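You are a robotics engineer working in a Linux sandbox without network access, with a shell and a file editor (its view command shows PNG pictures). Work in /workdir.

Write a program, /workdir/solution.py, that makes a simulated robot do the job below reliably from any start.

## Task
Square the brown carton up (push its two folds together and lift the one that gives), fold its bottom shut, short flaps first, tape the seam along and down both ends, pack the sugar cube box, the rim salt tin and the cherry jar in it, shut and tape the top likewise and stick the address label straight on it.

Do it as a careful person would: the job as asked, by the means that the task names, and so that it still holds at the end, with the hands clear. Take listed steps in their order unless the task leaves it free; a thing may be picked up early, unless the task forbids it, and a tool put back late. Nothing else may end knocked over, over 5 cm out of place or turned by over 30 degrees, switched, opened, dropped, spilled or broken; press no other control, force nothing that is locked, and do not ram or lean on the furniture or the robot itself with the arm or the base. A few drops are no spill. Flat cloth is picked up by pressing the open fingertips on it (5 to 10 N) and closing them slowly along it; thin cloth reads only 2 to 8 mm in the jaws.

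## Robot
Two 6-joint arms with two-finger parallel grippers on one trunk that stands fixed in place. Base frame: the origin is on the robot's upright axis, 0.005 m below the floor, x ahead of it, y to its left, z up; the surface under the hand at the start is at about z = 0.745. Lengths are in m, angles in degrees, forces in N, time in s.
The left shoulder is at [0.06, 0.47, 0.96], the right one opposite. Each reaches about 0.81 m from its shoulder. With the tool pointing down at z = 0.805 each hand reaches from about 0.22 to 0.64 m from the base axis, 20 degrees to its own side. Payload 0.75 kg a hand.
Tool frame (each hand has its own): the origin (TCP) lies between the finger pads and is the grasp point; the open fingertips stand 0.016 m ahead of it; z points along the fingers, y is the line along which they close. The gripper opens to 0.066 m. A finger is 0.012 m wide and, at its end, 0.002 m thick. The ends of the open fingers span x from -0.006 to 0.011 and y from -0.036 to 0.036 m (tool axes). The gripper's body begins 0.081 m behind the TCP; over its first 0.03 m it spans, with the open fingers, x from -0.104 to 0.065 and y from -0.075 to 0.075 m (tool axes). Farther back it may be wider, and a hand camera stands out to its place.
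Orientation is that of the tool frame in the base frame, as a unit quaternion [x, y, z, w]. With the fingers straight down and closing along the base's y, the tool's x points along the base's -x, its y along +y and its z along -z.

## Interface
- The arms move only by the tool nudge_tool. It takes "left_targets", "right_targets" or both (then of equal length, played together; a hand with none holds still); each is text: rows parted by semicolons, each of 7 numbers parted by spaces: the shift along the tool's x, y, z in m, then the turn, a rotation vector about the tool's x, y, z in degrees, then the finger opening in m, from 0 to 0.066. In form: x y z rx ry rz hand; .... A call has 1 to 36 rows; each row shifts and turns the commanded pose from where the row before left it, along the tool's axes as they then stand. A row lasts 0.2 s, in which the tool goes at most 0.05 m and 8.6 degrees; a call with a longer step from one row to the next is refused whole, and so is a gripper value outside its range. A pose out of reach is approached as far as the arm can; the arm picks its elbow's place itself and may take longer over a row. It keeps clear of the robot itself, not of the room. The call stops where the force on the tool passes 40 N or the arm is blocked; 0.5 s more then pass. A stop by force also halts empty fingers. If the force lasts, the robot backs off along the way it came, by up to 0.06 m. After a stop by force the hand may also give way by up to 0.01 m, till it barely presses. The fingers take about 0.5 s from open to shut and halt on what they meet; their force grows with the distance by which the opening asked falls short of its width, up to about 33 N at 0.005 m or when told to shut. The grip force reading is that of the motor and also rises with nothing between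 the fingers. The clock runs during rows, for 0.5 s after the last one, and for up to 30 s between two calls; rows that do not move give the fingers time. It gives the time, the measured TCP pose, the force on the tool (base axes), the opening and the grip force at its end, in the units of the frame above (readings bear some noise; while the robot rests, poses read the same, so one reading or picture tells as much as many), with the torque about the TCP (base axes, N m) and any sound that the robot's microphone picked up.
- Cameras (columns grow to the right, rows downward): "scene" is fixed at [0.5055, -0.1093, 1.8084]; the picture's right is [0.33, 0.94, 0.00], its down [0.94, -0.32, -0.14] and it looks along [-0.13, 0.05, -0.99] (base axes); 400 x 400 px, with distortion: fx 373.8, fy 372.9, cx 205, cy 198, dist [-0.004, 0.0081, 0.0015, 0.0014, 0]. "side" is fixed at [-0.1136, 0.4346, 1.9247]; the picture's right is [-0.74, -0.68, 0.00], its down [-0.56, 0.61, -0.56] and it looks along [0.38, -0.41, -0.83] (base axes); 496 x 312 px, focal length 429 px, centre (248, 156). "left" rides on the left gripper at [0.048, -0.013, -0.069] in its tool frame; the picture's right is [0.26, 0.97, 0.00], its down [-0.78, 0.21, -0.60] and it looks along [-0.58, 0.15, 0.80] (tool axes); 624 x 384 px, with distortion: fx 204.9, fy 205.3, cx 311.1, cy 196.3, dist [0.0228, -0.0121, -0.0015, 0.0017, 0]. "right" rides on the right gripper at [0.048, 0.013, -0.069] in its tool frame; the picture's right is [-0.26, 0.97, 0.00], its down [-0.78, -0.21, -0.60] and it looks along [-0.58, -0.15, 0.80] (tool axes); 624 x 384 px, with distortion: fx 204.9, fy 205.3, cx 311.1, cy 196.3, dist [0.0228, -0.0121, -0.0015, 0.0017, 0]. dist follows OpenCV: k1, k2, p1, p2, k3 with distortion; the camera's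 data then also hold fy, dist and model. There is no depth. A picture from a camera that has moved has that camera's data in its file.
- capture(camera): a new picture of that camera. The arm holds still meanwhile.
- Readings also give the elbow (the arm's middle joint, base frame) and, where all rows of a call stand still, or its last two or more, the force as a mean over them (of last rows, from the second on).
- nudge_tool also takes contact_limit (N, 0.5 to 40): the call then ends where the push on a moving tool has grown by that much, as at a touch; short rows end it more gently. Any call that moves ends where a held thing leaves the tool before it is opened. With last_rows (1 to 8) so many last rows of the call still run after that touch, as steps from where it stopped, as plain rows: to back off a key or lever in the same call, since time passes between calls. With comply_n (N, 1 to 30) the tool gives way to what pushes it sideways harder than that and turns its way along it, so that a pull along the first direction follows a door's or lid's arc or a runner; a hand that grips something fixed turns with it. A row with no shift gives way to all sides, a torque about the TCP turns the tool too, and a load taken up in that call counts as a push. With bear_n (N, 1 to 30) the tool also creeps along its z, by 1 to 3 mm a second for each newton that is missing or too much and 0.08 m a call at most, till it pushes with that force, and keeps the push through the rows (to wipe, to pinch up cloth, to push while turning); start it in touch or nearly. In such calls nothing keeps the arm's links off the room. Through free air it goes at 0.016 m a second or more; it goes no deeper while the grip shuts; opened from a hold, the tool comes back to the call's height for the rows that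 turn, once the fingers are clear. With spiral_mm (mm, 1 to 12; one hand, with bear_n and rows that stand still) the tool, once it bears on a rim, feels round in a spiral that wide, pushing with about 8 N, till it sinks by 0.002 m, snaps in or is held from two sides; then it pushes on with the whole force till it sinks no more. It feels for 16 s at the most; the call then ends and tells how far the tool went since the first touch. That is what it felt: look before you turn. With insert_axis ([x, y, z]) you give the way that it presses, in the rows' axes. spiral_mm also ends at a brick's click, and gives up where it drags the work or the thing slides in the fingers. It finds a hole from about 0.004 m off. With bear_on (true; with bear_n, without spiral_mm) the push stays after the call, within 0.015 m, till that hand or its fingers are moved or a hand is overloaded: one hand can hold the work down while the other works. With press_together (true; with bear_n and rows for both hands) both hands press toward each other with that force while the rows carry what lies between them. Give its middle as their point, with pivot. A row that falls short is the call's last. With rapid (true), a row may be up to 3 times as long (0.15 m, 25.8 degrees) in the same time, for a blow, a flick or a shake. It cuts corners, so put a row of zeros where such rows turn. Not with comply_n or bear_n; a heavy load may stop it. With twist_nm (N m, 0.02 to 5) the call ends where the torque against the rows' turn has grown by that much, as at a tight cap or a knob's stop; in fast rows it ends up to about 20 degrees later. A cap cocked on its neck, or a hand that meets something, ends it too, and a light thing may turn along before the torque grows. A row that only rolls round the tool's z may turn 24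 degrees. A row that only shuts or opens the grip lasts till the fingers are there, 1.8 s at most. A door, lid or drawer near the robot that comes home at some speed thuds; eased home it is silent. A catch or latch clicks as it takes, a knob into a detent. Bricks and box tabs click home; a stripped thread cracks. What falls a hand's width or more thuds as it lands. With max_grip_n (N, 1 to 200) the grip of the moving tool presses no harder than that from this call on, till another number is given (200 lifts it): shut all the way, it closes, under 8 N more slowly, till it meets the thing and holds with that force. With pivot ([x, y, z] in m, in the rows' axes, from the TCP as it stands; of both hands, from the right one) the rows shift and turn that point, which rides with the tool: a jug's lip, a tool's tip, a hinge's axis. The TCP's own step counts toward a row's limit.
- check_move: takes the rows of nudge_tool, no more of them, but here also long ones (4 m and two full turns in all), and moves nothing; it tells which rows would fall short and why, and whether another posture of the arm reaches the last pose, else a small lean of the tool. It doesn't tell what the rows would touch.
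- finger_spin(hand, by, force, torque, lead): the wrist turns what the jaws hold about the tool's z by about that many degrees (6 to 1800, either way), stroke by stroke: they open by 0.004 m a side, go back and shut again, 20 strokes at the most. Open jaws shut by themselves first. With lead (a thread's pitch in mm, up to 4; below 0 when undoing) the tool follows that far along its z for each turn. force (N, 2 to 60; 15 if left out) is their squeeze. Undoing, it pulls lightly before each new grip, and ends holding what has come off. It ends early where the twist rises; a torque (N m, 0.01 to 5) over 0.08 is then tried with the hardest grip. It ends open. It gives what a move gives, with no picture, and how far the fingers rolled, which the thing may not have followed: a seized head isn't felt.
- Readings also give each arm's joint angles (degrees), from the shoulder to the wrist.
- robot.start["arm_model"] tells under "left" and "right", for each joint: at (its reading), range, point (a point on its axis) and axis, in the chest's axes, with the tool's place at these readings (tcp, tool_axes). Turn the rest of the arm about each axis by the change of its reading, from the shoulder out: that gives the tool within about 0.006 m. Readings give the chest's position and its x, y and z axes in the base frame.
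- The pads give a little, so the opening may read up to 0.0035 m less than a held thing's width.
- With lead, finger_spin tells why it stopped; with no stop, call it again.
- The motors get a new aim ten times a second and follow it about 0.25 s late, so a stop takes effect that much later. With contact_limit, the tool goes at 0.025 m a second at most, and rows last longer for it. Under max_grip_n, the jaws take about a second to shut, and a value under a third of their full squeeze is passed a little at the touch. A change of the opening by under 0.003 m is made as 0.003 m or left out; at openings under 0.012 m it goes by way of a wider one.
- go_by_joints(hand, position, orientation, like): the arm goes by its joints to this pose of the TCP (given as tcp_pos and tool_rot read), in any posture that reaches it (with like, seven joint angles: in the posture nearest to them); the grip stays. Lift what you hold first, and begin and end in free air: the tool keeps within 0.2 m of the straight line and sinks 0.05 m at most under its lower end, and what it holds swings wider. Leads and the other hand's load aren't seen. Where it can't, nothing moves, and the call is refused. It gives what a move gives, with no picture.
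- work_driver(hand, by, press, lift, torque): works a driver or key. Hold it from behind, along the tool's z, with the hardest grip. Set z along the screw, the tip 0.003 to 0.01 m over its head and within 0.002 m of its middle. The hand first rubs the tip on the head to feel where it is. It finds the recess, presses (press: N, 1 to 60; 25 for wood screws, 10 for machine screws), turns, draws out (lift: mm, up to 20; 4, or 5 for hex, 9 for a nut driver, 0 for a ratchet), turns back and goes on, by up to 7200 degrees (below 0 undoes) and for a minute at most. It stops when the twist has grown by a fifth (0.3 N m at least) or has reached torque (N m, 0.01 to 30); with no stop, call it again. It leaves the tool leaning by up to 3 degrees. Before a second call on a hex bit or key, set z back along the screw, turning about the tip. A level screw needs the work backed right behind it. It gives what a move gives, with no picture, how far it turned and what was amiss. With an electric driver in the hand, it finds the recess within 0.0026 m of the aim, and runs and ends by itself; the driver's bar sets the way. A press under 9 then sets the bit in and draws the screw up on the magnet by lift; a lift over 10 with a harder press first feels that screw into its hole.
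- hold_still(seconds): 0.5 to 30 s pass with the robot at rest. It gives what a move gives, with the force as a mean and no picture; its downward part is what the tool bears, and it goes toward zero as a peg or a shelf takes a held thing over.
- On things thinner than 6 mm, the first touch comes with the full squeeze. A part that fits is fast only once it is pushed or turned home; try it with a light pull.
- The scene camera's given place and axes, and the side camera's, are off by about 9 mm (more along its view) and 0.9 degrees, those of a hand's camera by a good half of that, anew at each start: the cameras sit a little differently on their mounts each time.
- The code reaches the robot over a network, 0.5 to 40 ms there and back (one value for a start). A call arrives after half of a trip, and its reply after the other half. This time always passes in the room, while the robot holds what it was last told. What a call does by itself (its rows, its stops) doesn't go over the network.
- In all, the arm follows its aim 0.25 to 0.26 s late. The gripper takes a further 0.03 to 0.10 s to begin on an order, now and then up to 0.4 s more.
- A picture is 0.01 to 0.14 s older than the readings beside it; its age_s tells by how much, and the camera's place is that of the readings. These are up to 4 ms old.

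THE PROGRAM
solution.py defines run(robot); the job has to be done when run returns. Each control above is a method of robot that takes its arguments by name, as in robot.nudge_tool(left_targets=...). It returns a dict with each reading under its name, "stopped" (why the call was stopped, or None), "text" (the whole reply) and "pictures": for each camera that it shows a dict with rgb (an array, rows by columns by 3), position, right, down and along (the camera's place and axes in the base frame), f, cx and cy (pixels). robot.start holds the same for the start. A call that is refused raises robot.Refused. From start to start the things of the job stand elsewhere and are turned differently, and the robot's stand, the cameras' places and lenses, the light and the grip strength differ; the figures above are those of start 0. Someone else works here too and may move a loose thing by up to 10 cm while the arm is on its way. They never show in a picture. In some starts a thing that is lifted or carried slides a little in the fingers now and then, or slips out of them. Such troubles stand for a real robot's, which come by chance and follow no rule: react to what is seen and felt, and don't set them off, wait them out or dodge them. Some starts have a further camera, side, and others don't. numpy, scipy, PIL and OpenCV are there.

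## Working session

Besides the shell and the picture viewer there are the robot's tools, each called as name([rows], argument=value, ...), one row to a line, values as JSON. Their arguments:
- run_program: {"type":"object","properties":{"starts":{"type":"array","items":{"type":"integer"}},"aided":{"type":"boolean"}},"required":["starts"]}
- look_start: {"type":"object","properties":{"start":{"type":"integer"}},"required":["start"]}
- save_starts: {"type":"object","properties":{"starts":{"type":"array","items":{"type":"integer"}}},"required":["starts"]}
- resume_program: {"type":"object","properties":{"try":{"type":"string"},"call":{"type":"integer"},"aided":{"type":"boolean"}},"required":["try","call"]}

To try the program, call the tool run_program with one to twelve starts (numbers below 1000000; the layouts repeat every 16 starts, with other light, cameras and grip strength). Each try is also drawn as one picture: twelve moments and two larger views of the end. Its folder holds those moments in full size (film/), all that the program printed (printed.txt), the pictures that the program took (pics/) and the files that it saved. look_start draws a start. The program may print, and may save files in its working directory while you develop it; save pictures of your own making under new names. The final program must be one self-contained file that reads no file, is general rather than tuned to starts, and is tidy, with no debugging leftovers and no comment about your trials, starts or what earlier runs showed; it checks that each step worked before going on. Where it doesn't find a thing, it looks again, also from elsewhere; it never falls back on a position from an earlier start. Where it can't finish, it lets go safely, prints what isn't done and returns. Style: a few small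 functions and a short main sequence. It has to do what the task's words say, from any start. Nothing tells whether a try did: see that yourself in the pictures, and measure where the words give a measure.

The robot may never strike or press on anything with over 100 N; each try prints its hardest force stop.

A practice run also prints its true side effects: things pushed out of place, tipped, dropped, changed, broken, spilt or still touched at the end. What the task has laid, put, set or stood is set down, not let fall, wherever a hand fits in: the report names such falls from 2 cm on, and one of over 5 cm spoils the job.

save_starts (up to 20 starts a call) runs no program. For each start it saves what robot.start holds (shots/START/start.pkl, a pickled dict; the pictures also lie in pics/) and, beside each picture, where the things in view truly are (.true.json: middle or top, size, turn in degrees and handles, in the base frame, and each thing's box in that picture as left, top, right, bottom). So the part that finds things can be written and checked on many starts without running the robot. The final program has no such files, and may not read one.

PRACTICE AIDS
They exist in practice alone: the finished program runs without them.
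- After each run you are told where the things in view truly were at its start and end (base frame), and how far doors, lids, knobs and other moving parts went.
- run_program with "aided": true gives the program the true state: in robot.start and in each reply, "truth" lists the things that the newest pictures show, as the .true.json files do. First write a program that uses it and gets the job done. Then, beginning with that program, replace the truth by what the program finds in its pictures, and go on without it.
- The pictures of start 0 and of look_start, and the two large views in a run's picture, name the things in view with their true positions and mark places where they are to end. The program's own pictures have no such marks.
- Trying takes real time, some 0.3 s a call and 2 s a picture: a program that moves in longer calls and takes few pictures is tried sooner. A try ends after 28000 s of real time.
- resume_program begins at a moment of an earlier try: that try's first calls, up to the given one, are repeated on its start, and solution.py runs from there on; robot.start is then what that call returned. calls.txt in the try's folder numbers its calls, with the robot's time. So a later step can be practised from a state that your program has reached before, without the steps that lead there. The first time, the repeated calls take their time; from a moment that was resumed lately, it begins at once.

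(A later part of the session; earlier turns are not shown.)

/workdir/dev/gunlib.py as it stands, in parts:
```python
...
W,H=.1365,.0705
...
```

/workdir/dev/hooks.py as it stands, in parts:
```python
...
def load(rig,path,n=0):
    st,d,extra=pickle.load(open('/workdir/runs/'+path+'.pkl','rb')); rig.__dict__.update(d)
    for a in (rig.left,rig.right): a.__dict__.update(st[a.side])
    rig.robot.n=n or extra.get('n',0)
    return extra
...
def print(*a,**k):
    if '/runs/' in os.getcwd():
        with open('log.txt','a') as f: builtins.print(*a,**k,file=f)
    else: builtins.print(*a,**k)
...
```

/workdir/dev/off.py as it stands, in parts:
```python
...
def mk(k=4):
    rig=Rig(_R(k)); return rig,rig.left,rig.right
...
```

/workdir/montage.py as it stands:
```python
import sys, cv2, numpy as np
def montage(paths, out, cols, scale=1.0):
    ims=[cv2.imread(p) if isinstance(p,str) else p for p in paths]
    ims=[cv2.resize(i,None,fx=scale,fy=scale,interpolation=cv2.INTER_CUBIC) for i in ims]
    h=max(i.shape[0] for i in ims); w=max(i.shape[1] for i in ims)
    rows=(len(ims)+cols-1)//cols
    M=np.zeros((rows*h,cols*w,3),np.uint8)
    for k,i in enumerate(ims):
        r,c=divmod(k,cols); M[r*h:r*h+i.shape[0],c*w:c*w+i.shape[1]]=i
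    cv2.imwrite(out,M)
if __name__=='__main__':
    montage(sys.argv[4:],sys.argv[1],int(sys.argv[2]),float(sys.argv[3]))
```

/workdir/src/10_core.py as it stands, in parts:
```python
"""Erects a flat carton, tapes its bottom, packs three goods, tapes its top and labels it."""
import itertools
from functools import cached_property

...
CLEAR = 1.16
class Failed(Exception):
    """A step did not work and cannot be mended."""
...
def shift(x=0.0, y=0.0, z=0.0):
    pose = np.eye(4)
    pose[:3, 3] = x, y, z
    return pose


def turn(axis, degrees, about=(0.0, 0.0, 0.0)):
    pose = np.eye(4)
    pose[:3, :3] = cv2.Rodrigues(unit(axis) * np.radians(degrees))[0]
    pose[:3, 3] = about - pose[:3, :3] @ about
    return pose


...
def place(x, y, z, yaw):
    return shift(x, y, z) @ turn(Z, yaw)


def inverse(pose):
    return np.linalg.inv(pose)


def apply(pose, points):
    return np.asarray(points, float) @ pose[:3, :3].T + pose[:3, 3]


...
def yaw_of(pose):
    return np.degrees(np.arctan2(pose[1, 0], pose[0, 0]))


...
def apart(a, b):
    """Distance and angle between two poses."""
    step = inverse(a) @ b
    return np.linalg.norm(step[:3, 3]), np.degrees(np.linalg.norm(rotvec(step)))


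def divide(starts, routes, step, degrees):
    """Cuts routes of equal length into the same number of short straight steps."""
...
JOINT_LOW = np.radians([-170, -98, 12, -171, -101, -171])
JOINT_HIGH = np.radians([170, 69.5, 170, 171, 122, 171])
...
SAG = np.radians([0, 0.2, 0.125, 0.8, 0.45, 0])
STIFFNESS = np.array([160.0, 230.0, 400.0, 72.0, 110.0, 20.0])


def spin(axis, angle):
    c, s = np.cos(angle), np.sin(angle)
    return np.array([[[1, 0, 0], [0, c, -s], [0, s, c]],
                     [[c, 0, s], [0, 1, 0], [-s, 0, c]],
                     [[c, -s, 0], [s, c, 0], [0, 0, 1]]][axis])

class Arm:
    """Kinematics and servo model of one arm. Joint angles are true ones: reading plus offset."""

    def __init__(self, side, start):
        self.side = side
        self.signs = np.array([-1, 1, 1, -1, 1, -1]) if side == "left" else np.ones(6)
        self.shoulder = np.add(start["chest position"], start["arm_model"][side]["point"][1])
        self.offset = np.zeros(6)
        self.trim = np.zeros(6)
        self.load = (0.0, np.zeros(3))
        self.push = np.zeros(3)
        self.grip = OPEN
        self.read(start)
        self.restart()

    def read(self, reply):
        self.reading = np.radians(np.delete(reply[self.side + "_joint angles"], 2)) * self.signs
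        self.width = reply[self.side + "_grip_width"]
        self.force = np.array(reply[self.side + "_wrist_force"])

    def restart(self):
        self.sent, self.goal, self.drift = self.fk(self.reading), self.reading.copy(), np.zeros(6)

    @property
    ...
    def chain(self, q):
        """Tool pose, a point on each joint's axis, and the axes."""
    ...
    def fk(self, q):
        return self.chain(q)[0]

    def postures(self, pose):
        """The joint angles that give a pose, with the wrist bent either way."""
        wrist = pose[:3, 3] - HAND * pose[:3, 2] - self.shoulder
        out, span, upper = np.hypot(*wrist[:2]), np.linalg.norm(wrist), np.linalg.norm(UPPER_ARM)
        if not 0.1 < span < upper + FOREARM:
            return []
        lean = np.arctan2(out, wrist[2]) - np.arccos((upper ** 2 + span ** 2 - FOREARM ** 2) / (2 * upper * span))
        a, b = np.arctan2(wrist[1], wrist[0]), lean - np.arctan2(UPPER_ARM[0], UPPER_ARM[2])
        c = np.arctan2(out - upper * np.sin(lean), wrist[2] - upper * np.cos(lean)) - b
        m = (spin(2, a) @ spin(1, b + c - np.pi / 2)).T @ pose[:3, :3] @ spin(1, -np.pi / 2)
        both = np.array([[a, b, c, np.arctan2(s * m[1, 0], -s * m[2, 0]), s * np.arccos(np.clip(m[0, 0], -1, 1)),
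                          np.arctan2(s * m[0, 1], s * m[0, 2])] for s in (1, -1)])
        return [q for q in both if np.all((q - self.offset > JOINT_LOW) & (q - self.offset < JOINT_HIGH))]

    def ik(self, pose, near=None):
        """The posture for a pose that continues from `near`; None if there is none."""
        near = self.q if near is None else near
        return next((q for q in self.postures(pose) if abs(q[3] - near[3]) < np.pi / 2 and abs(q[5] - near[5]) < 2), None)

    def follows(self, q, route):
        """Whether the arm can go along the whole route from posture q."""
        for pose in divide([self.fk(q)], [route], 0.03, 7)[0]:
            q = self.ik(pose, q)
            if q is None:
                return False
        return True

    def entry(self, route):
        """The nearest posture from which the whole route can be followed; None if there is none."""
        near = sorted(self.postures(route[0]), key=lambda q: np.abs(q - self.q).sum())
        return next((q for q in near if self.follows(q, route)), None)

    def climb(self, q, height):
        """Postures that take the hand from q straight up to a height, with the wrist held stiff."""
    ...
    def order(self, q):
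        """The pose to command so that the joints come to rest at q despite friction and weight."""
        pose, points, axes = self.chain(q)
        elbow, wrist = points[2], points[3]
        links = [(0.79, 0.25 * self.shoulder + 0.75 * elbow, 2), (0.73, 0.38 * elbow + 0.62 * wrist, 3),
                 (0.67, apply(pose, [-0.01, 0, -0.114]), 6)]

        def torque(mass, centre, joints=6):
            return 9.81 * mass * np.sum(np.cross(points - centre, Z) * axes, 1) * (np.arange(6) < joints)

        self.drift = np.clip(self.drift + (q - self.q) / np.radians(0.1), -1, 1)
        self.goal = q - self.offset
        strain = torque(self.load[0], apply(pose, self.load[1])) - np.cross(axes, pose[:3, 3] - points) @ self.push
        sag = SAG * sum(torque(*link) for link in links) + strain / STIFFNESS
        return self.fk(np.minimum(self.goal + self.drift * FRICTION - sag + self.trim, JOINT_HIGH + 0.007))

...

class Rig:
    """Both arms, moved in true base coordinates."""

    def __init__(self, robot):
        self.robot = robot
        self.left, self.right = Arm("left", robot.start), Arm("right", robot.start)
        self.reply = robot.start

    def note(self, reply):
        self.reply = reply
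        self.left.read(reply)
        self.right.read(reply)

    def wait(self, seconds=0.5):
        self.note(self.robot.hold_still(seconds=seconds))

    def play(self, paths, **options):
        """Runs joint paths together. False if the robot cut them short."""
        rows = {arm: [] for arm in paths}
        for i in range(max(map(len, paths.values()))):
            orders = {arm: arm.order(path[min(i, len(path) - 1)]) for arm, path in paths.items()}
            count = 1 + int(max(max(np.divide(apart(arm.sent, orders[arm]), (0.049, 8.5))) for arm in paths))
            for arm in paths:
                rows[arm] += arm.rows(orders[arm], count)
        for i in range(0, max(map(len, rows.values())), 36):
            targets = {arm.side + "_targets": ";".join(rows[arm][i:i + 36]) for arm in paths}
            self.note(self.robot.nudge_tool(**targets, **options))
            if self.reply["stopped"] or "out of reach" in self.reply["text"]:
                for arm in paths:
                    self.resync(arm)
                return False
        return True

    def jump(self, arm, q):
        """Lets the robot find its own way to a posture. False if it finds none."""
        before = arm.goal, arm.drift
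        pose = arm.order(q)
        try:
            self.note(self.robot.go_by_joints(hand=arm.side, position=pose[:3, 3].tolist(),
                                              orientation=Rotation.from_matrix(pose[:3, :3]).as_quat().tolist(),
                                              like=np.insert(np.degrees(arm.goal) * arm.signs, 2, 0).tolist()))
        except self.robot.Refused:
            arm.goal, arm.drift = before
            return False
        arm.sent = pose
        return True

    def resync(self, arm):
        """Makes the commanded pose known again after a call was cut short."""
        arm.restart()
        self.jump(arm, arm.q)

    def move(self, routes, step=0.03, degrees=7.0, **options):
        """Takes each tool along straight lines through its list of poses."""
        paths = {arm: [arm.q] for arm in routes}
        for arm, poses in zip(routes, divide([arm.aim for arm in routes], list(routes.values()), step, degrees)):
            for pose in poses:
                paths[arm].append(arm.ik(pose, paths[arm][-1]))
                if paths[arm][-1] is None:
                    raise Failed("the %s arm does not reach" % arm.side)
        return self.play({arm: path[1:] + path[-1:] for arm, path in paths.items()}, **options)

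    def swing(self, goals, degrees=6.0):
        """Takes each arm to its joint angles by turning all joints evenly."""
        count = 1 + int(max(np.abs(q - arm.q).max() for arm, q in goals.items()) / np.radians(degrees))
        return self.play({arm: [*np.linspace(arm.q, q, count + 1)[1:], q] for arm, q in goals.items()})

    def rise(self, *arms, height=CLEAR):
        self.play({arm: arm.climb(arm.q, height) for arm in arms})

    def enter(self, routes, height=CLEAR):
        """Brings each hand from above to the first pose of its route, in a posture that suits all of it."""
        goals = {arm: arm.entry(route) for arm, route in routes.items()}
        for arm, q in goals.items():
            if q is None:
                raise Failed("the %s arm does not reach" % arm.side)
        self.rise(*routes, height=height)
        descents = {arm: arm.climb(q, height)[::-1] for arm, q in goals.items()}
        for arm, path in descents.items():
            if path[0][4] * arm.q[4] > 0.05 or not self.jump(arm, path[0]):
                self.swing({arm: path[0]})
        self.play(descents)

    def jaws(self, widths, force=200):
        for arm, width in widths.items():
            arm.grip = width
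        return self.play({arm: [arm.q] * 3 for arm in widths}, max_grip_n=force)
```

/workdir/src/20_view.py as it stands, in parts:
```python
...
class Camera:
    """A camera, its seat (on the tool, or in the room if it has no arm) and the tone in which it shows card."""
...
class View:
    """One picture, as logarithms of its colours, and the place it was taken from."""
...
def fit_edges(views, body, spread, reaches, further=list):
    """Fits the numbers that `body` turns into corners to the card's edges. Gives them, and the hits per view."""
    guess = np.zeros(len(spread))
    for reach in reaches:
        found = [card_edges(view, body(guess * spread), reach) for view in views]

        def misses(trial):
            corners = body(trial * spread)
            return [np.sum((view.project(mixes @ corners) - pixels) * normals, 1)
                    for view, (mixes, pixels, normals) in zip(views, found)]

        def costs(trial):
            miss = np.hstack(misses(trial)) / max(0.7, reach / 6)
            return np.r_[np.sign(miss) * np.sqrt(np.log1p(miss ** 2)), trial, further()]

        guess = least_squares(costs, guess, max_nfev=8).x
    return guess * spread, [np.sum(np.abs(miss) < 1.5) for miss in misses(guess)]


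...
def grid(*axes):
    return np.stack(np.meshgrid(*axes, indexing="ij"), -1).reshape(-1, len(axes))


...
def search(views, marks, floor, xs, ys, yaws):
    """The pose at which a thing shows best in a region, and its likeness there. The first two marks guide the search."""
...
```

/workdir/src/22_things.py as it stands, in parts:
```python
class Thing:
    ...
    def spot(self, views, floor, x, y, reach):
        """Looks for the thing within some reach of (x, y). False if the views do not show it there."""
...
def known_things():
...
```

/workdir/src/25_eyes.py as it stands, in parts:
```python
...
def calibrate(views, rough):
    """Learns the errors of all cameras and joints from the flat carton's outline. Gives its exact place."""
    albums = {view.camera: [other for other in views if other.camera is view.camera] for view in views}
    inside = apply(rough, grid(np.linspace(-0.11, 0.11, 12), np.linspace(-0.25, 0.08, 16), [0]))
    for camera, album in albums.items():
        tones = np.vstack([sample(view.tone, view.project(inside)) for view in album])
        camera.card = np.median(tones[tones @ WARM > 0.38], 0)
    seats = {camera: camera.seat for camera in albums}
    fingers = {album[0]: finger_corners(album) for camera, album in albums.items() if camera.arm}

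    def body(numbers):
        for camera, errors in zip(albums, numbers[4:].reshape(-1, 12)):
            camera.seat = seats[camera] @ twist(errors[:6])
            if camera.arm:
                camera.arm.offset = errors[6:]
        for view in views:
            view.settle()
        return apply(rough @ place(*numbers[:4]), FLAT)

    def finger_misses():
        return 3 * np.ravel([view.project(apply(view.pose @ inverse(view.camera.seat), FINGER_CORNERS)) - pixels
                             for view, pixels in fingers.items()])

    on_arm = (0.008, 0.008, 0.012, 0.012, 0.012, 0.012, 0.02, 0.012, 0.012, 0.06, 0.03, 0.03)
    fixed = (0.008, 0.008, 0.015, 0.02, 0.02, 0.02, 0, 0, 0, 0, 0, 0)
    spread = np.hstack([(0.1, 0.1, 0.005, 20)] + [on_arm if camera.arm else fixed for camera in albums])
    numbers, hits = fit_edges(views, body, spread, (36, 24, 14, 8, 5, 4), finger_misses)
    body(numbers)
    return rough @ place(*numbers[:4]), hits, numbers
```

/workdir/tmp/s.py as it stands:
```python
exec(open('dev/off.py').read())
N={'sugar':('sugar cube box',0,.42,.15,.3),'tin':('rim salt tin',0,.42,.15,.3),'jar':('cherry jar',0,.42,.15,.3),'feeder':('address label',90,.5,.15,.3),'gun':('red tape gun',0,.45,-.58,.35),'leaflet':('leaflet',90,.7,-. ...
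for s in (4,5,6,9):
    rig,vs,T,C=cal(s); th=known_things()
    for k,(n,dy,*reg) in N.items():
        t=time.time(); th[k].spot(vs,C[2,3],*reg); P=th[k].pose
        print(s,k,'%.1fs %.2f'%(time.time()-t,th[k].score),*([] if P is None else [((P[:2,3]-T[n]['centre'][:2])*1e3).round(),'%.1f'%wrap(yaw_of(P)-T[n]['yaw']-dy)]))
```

```bash
cd /workdir && cat > tmp/w.py <<'E'
exec(open('dev/off.py').read())
LAY=pickle.load(open('dev/lay.pkl','rb')); W={}
N={'flat':('brown carton',90,0,0,0),'sugar':('sugar cube box',0,.42,.15,.3),'tin':('rim salt tin',0,.42,.15,.3),'jar':('cherry jar',0,.42,.15,.3),'feeder':('address label',90,.5,.15,.3),'gun':('red tape gun',0,.45,-.58,.35),'leaflet':('leaflet',90,.7,-.25,.25)}
for s in range(16):
    rig,L,R=mk(s); st=rig.robot.start; T=LAY[s]; z=T['brown carton']['foot_top_z'][0]; th=known_things(); W[s]={}
    vs=[View(Camera(n,st,{'left':L,'right':R}.get(n)),p['rgb']) for n,p in st['pictures'].items()]
    for k,(n,dy,*reg) in N.items():
        if n in T: W[s][k]=place(*T[n]['centre'][:2],z,T[n]['yaw']+dy)
        else: th[k].spot(vs,z,*reg); W[s][k]=th[k].pose; print(s,k,'%.2f'%th[k].score,end='; ')
pickle.dump(W,open('dev/world.pkl','wb'))
E
python3 tmp/w.py; cat >> dev/off.py <<'E'
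WORLD=pickle.load(open('/workdir/dev/world.pkl','rb')) if os.path.exists('/workdir/dev/world.pkl') else None
def things_of(s):
    th=known_things()
    for k,t in th.items(): t.pose=WORLD[s][k].copy()
    return th
class Top:
    def __init__(s,k=240,txt=''):
        s.k=k; s.im=np.full((int(k*.95),int(k*1.3),3),255,np.uint8); s.poly(np.array([[0,-.65,0],[.18,-.65,0],[.18,.65,0],[0,.65,0]]),(150,150,150))
        for x in np.arange(0,1,.1):
            for y in np.arange(-.8,.5,.1): cv2.circle(s.im,tuple(s.px(np.array([[x,y]]))[0]),int(abs(y)<.01),(120,120,120),-1)
        for y in (-.47,.47): cv2.circle(s.im,tuple(s.px(np.array([[.06,y]]))[0]),4,(0,0,0),-1)
        cv2.putText(s.im,txt,(2,12),0,.45,(0,0,0)); cv2.rectangle(s.im,(0,0),s.im.shape[1::-1],(0,0,0))
    def px(s,p): return np.c_[(.48-p[:,1])*s.k,(.95-p[:,0])*s.k].round().astype(np.int32)
    def poly(s,p,c): cv2.polylines(s.im,[cv2.convexHull(s.px(p))],True,c,1,cv2.LINE_AA)
    def things(s,th):
        for k,t in th.items():
            for b in t.boxes if t.pose is not None else []: s.poly(apply(t.pose,grid(*b.T)),dict(flat=(30,90,160),sugar=(200,0,200),tin=(0,150,0),jar=(0,170,220),gun=(0,0,220)).get(k,(60,60,60)))
        return s
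E
cat > tmp/d.py <<'E'
exec(open('dev/off.py').read())
montage([Top(txt=str(s)).things(things_of(s)).im for s in range(16)],'tmp/m.png',4)
E
python3 tmp/d.py
```

```text
0 gun 0.55; 0 leaflet 0.59; 1 gun 0.26; 1 leaflet 0.72; 2 leaflet 0.62; 3 gun 0.47; 3 leaflet 0.59; 4 gun 0.20; 4 leaflet 0.68; 5 gun 0.24; 6 gun 0.28; 7 gun 0.32; 8 gun 0.25; 8 leaflet 0.71; 9 gun 0.28; 9 leaflet 0.67; 10 gun 0.30; 10 leaflet 0.45; 11 gun 0.29; 11 leaflet 0.64; 12 gun 0.21; 13 gun 0.39; 13 leaflet 0.50; 14 gun 0.53; 14 leaflet 0.56; 15 gun 0.48; 15 leaflet 0.58; Traceback (most recent call last):
  File "/workdir/tmp/d.py", line 2, in <module>
    montage([Top(txt=str(s)).things(things_of(s)).im for s in range(16)],'tmp/m.png',4)
                                    ~~~~~~~~~^^^
  File "<string>", line 31, in things_of
AttributeError: 'NoneType' object has no attribute 'copy'
```

View /workdir/tmp/m.png

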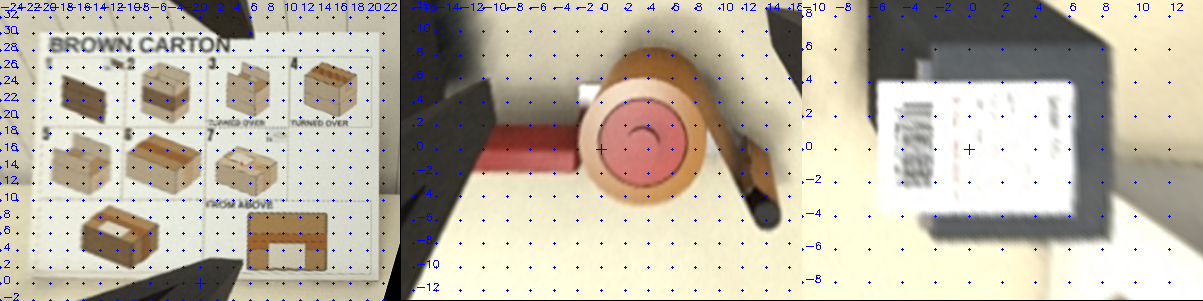

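```bash
cd /workdir && python3 - <<'E'
exec(open('dev/off.py').read())
W=WORLD
for s,g in {4:(0.472,-0.561,12),5:(0.659,-0.627,30),6:(0.304,-0.581,19),9:(0.318,-0.632,-10)}.items():
    if W[s]['gun'] is not None: print(W[s]['gun'][:2,3],yaw_of(W[s]['gun']),g)
    W[s]['gun']=place(g[0],g[1],W[s]['flat'][2,3],g[2])
rig,L,R=mk(12); st=rig.robot.start; vs=[View(Camera(n,st,{'left':L,'right':R}.get(n)),p['rgb']) for n,p in st['pictures'].items()]
W[12]['gun'],sc=search(vs,known_things()['gun'].marks,W[12]['flat'][2,3],np.arange(.2,.7,.015),np.arange(-.8,-.3,.015),np.arange(-50,50,8))
pickle.dump(W,open('dev/world.pkl','wb'))
E
python3 tmp/d.py
```

```text
[ 0.306 -0.567] 17.44 (0.304, -0.581, 19)
[ 0.329 -0.661] -11.360000000000001 (0.318, -0.632, -10)Traceback (most recent call last):
  File "/workdir/tmp/d.py", line 2, in <module>
    montage([Top(txt=str(s)).things(things_of(s)).im for s in range(16)],'tmp/m.png',4)
                                    ~~~~~~~~~^^^
  File "<string>", line 31, in things_of
AttributeError: 'NoneType' object has no attribute 'copy'
```

View /workdir/tmp/m.png

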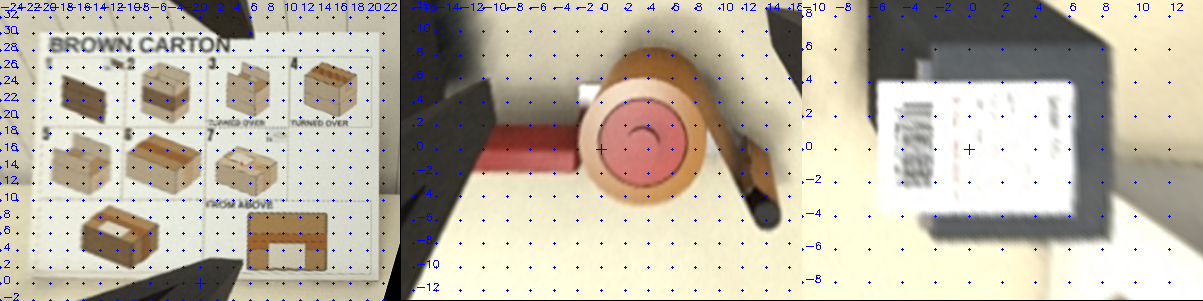

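```bash
cd /workdir && python3 - <<'E'
exec(open('dev/off.py').read())
W=WORLD
for s in range(16):
  if W[s]['gun'] is None:
    rig,L,R=mk(s); st=rig.robot.start; vs=[View(Camera(n,st,{'left':L,'right':R}.get(n)),p['rgb']) for n,p in st['pictures'].items()]
    W[s]['gun'],sc=search(vs,known_things()['gun'].marks,W[s]['flat'][2,3],np.arange(.2,.7,.015),np.arange(-.8,-.3,.015),np.arange(-50,50,8))
pickle.dump(W,open('dev/world.pkl','wb'))
E
rm tmp/m.png; python3 tmp/d.py; ls tmp/m.png
```

```text
tmp/m.png
```

View /workdir/tmp/m.png

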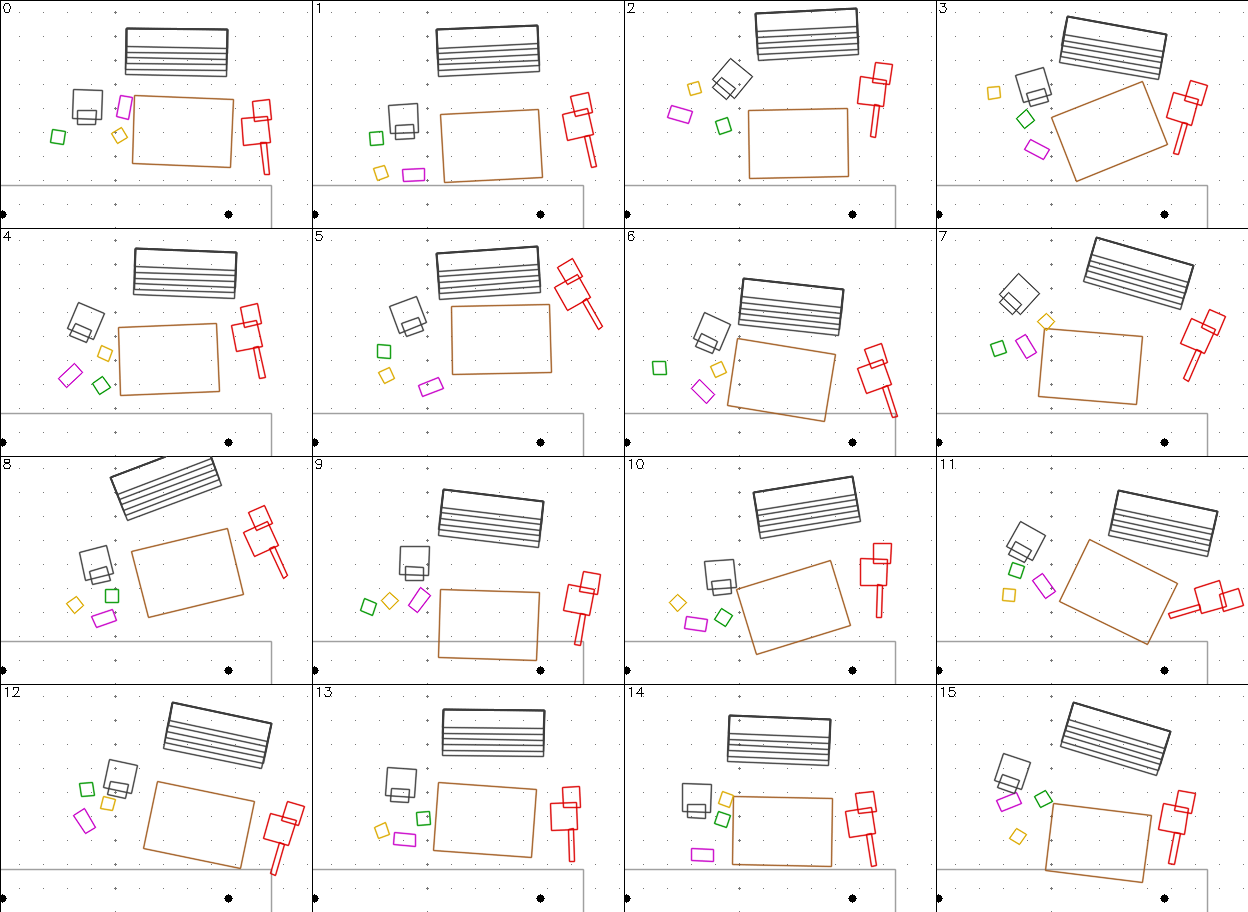

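```bash
cd /workdir && mkdir -p old && cp -r src dev old/ && python3 - <<'E'
s=open('src/10_core.py').read()
s=s.replace('import itertools\n','import copy\nimport itertools\n')
s=s.replace('''        self.trim = np.zeros(6)
        self.load = (0.0, np.zeros(3))
''','''        self.load = NO_LOAD
''').replace(' - sag + self.trim,',' - sag,').replace('''STIFFNESS = np.array([160.0, 230.0, 400.0, 72.0, 110.0, 20.0])
''','''STIFFNESS = np.array([160.0, 230.0, 400.0, 72.0, 110.0, 20.0])
FINGER_BALLS = np.array([(side * x, radius, z, radius) for side in (-1, 1) for x, z, radius in
                         ((0.005, 0.014, 0.002), (0.007, -0.004, 0.005), (0.01, -0.024, 0.009), (0.017, -0.054, 0.014))])
HAND_BALLS = [(x, y, -0.09, 0.015) for x in (-0.01, 0.01) for y in (-0.06, -0.03, 0.03, 0.06)] + [
    (0.054, -0.013, -0.084, 0.015), (0.054, 0.013, -0.084, 0.015), (-0.085, 0, -0.117, 0.03),
    (-0.005, 0, -0.125, 0.033), (-0.005, 0, -0.165, 0.033), (0, 0, -0.2, 0.035)]
NO_LOAD = 0.0, np.zeros((1, 4))
''').replace('apply(pose, self.load[1])','apply(pose, self.load[1][0, :3])')
s=s.replace('''    """Kinematics and servo model of one arm. Joint angles are true ones: reading plus offset."""''','''    """Kinematics and servo model of one arm. Joint angles are true ones: reading plus offset.

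    Its load is a mass and balls (x, y, z, radius) in the tool's frame, the first at the centre of gravity."""''')
s=s.replace('''    def postures(self, pose):''','''    def balls(self, q):
        """Balls that fill the forearm, the hand and its load."""
        pose, points, _ = self.chain(q)
        finger = FINGER_BALLS + (0, self.grip / 2, 0, 0)
        balls = np.vstack([finger, finger * (1, -1, 1, 1), HAND_BALLS, self.load[1]])
        forearm = np.linspace(points[3], points[2], 8)[1:5]
        return np.r_[np.c_[apply(pose, balls[:, :3]), balls[:, 3]], np.c_[forearm, [0.028] * 4]]

    def leeway(self, path):
        """About how far the hand could stray from a path before a joint reached its end."""
        q = np.array(path) - self.offset
        return min(0.2 * np.min([q - JOINT_LOW, JOINT_HIGH - q]), 1 - np.cos((q[:, 2].min() - JOINT_LOW[2]) / 2))

    def postures(self, pose):''')
a=s.index('class Rig:')
s=s[:a]+'''class Rig:
    """Both arms, moved in true base coordinates."""

    def __init__(self, robot):
        self.robot = robot
        self.arms = self.left, self.right = Arm("left", robot.start), Arm("right", robot.start)

    def note(self, reply):
        for arm in self.arms:
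            arm.read(reply)
        return reply

    def wait(self):
        self.note(self.robot.hold_still(seconds=0.5))

    def play(self, paths, **options):
        """Runs joint paths together."""
        rows = {arm: [] for arm in paths}
        for i in range(max(map(len, paths.values()))):
            orders = {arm: arm.order(path[min(i, len(path) - 1)]) for arm, path in paths.items()}
            count = 1 + int(max(max(np.divide(apart(arm.sent, orders[arm]), (0.049, 8.5))) for arm in paths))
            for arm in paths:
                rows[arm] += arm.rows(orders[arm], count)
        for i in range(0, max(map(len, rows.values())), 36):
            targets = {arm.side + "_targets": ";".join(rows[arm][i:i + 36]) for arm in paths}
            reply = self.note(self.robot.nudge_tool(**targets, **options))
            if reply["stopped"] or "out of reach" in reply["text"]:
                for arm in paths:
                    self.resync(arm)
                raise Failed("a move was cut short")

    def jump(self, arm, q):
        """Lets the robot find its own way to a posture. False if it finds none."""
        before = arm.goal, arm.drift
        pose = arm.order(q)
        try:
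            self.note(self.robot.go_by_joints(hand=arm.side, position=pose[:3, 3].tolist(),
                                              orientation=Rotation.from_matrix(pose[:3, :3]).as_quat().tolist(),
                                              like=np.insert(np.degrees(arm.goal) * arm.signs, 2, 0).tolist()))
        except self.robot.Refused:
            arm.goal, arm.drift = before
            return False
        arm.sent = pose
        return True

    def resync(self, arm):
        """Makes the commanded pose known, where the arm now stands."""
        arm.restart()
        self.jump(arm, arm.q)

    def trace(self, routes, step, degrees):
        """Joint paths that take each tool along straight lines through its list of poses."""
        paths = {arm: [arm.q] for arm in routes}
        for arm, poses in zip(routes, divide([arm.aim for arm in routes], list(routes.values()), step, degrees)):
            for pose in poses:
                paths[arm].append(arm.ik(pose, paths[arm][-1]))
                if paths[arm][-1] is None:
                    raise Failed("the %s arm does not reach" % arm.side)
        return {arm: path[1:] + path[-1:] for arm, path in paths.items()}

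    def move(self, routes, step=0.01, degrees=5.0):
        self.play(self.trace(routes, step, degrees))

    def swing(self, goals, degrees=6.0):
        """Takes each arm to its joint angles by turning all joints evenly."""
        count = 1 + int(max(np.abs(q - arm.q).max() for arm, q in goals.items()) / np.radians(degrees))
        self.play({arm: [*np.linspace(arm.q, q, count + 1)[1:], q] for arm, q in goals.items()})

    def rise(self, *arms, height=CLEAR):
        self.play({arm: arm.climb(arm.q, height) for arm in arms})

    def enter(self, routes, height=CLEAR):
        """Brings each hand from above to the first pose of its route, in a posture that suits all of it."""
        goals = {arm: arm.entry(route) for arm, route in routes.items()}
        self.rise(*routes, height=height)
        descents = {arm: arm.climb(q, height)[::-1] for arm, q in goals.items()}
        for arm, path in descents.items():
            if path[0][4] * arm.q[4] > 0.05 or not self.jump(arm, path[0]):
                self.swing({arm: path[0]})
        self.play(descents)

    def jaws(self, arm, width, force=200):
        arm.grip = width
        self.play({arm: [arm.q] * 3}, max_grip_n=force)

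    def bear(self, arm, newtons):
        """Has a hand press down where it stands, until told otherwise."""
        for arm.push in np.linspace(arm.push, -newtons * Z, 3)[1:]:
            self.move({arm: [arm.aim]})
'''
s=s.replace('''        """The nearest posture from which the whole route can be followed; None if there is none."""
        near = sorted(self.postures(route[0]), key=lambda q: np.abs(q - self.q).sum())
        return next((q for q in near if self.follows(q, route)), None)
''','''        """The nearest posture from which the whole route can be followed."""
        for q in sorted(self.postures(route[0]), key=lambda q: np.abs(q - self.q).sum()):
            if self.follows(q, route):
                return q
        raise Failed("the %s arm does not reach" % self.side)
''').replace("[route], 0.03, 7)[0]","[route], 0.05, 12)[0]")
s=s.replace('''        self.push = np.zeros(3)
        self.grip''','''        self.grip''').replace('''        self.sent, self.goal, self.drift = self.fk(self.reading), self.reading.copy(), np.zeros(6)
''','''        self.sent, self.goal = self.fk(self.reading), self.reading.copy()
        self.drift, self.push = np.zeros(6), np.zeros(3)
''')
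open('src/10_core.py','w').write(s)

s=open('src/25_eyes.py').read()
s=s.replace('''    numbers, hits = fit_edges(views, body, spread, (36, 24, 14, 8, 5, 4), finger_misses)
    body(numbers)
    return rough @ place(*numbers[:4]), hits, numbers
''','''    numbers, _ = fit_edges(views, body, spread, (36, 24, 14, 8, 5, 4), finger_misses)
    body(numbers)
    return rough @ place(*numbers[:4])
''')
open('src/25_eyes.py','w').write(s)
s=open('src/20_view.py').read()
s=s.replace('''    return guess * spread, [np.sum(np.abs(miss) < 1.5) for miss in misses(guess)]''','''    return guess * spread, np.sum(np.abs(np.hstack(misses(guess))) < 2)''').replace('Gives them, and the hits per view.','Gives them, and how many edge points agree.')
open('src/20_view.py','w').write(s)
E
cat > src/30_plan.py <<'E'


# ---------------------------------------------------------------- planning

AMPLE = 0.02
ROBOT_BASE = [(-0.3, -0.67, 0.0), (0.18, 0.67, 0.84)]


class Rehearsal(Rig):
    """Goes through motions in thought and keeps the least room that they leave. Fails where that gets too small."""

    def __init__(self, cell, things, least):
        self.arms = self.left, self.right = [copy.copy(arm) for arm in cell.arms]
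        self.table, self.least, self.room = cell.table, least, AMPLE
        solids = [(np.eye(4), np.array(ROBOT_BASE))] + [(thing.pose, box) for thing in things for box in thing.boxes]
        self.frames = np.array([inverse(pose @ shift(*box.mean(0))) for pose, box in solids])
        self.halves = np.array([np.diff(box, axis=0) / 2 for _, box in solids])

    def leave(self, room):
        self.room = min(self.room, room)
        if self.room <= self.least:
            raise Failed("there is no room")

    def fill(self, points, radii=0.0):
        out = np.abs(points @ self.frames[:, :3, :3].transpose(0, 2, 1) + self.frames[:, None, :3, 3]) - self.halves
        self.leave(np.min(np.linalg.norm(np.maximum(out, 0), axis=2) + np.minimum(out.max(2), 0) - radii))

    def stand(self, points):
        self.leave(AMPLE + min(cv2.pointPolygonTest(self.table, (x, y), True) for x, y, _ in points) / 3)

    def trace(self, routes, step, degrees):
        paths = super().trace(routes, 0.03, 12)
        self.leave(min(arm.leeway(path) for arm, path in paths.items()))
        return paths

    def play(self, paths, **options):
        for arm, path in paths.items():
            balls = np.vstack([arm.balls(q) for q in path])
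            self.fill(balls[:, :3], balls[:, 3])
            self.jump(arm, path[-1])

    def jump(self, arm, q):
        arm.goal = arm.reading = q - arm.offset
        return True

    def swing(self, goals, degrees=None):
        for arm, q in goals.items():
            self.jump(arm, q)


def choose(cell, motion, options, things):
    """The first option with which a motion leaves ample room among some things, or else the one that leaves most."""
    best, least = None, -0.004
    for option in options:
        rehearsal = Rehearsal(cell, things, least)
        try:
            motion(rehearsal, *option)
        except Failed:
            continue
        best, least = option, rehearsal.room + 0.001
        if least >= AMPLE:
            break
    if best is None:
        raise Failed("there is no room to " + motion.__name__.replace("_", " "))
    return best


def perform(cell, motion, options, things):
    option = choose(cell, motion, options, things)
    motion(cell, *option)
    return option


def around(pose, xs, ys, yaws=(0,)):
    """Poses shifted and turned from a pose in all these ways, the nearest first."""
    changes = sorted(grid(xs, ys, yaws), key=lambda change: np.linalg.norm(change * (1, 1, 0.003)))
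    return [shift(x, y) @ turn(Z, yaw, pose[:3, 3]) @ pose for x, y, yaw in changes]


def span(reach, pitch):
    return np.arange(-reach, reach + pitch / 2, pitch)
E
```

```text
(no output)
```

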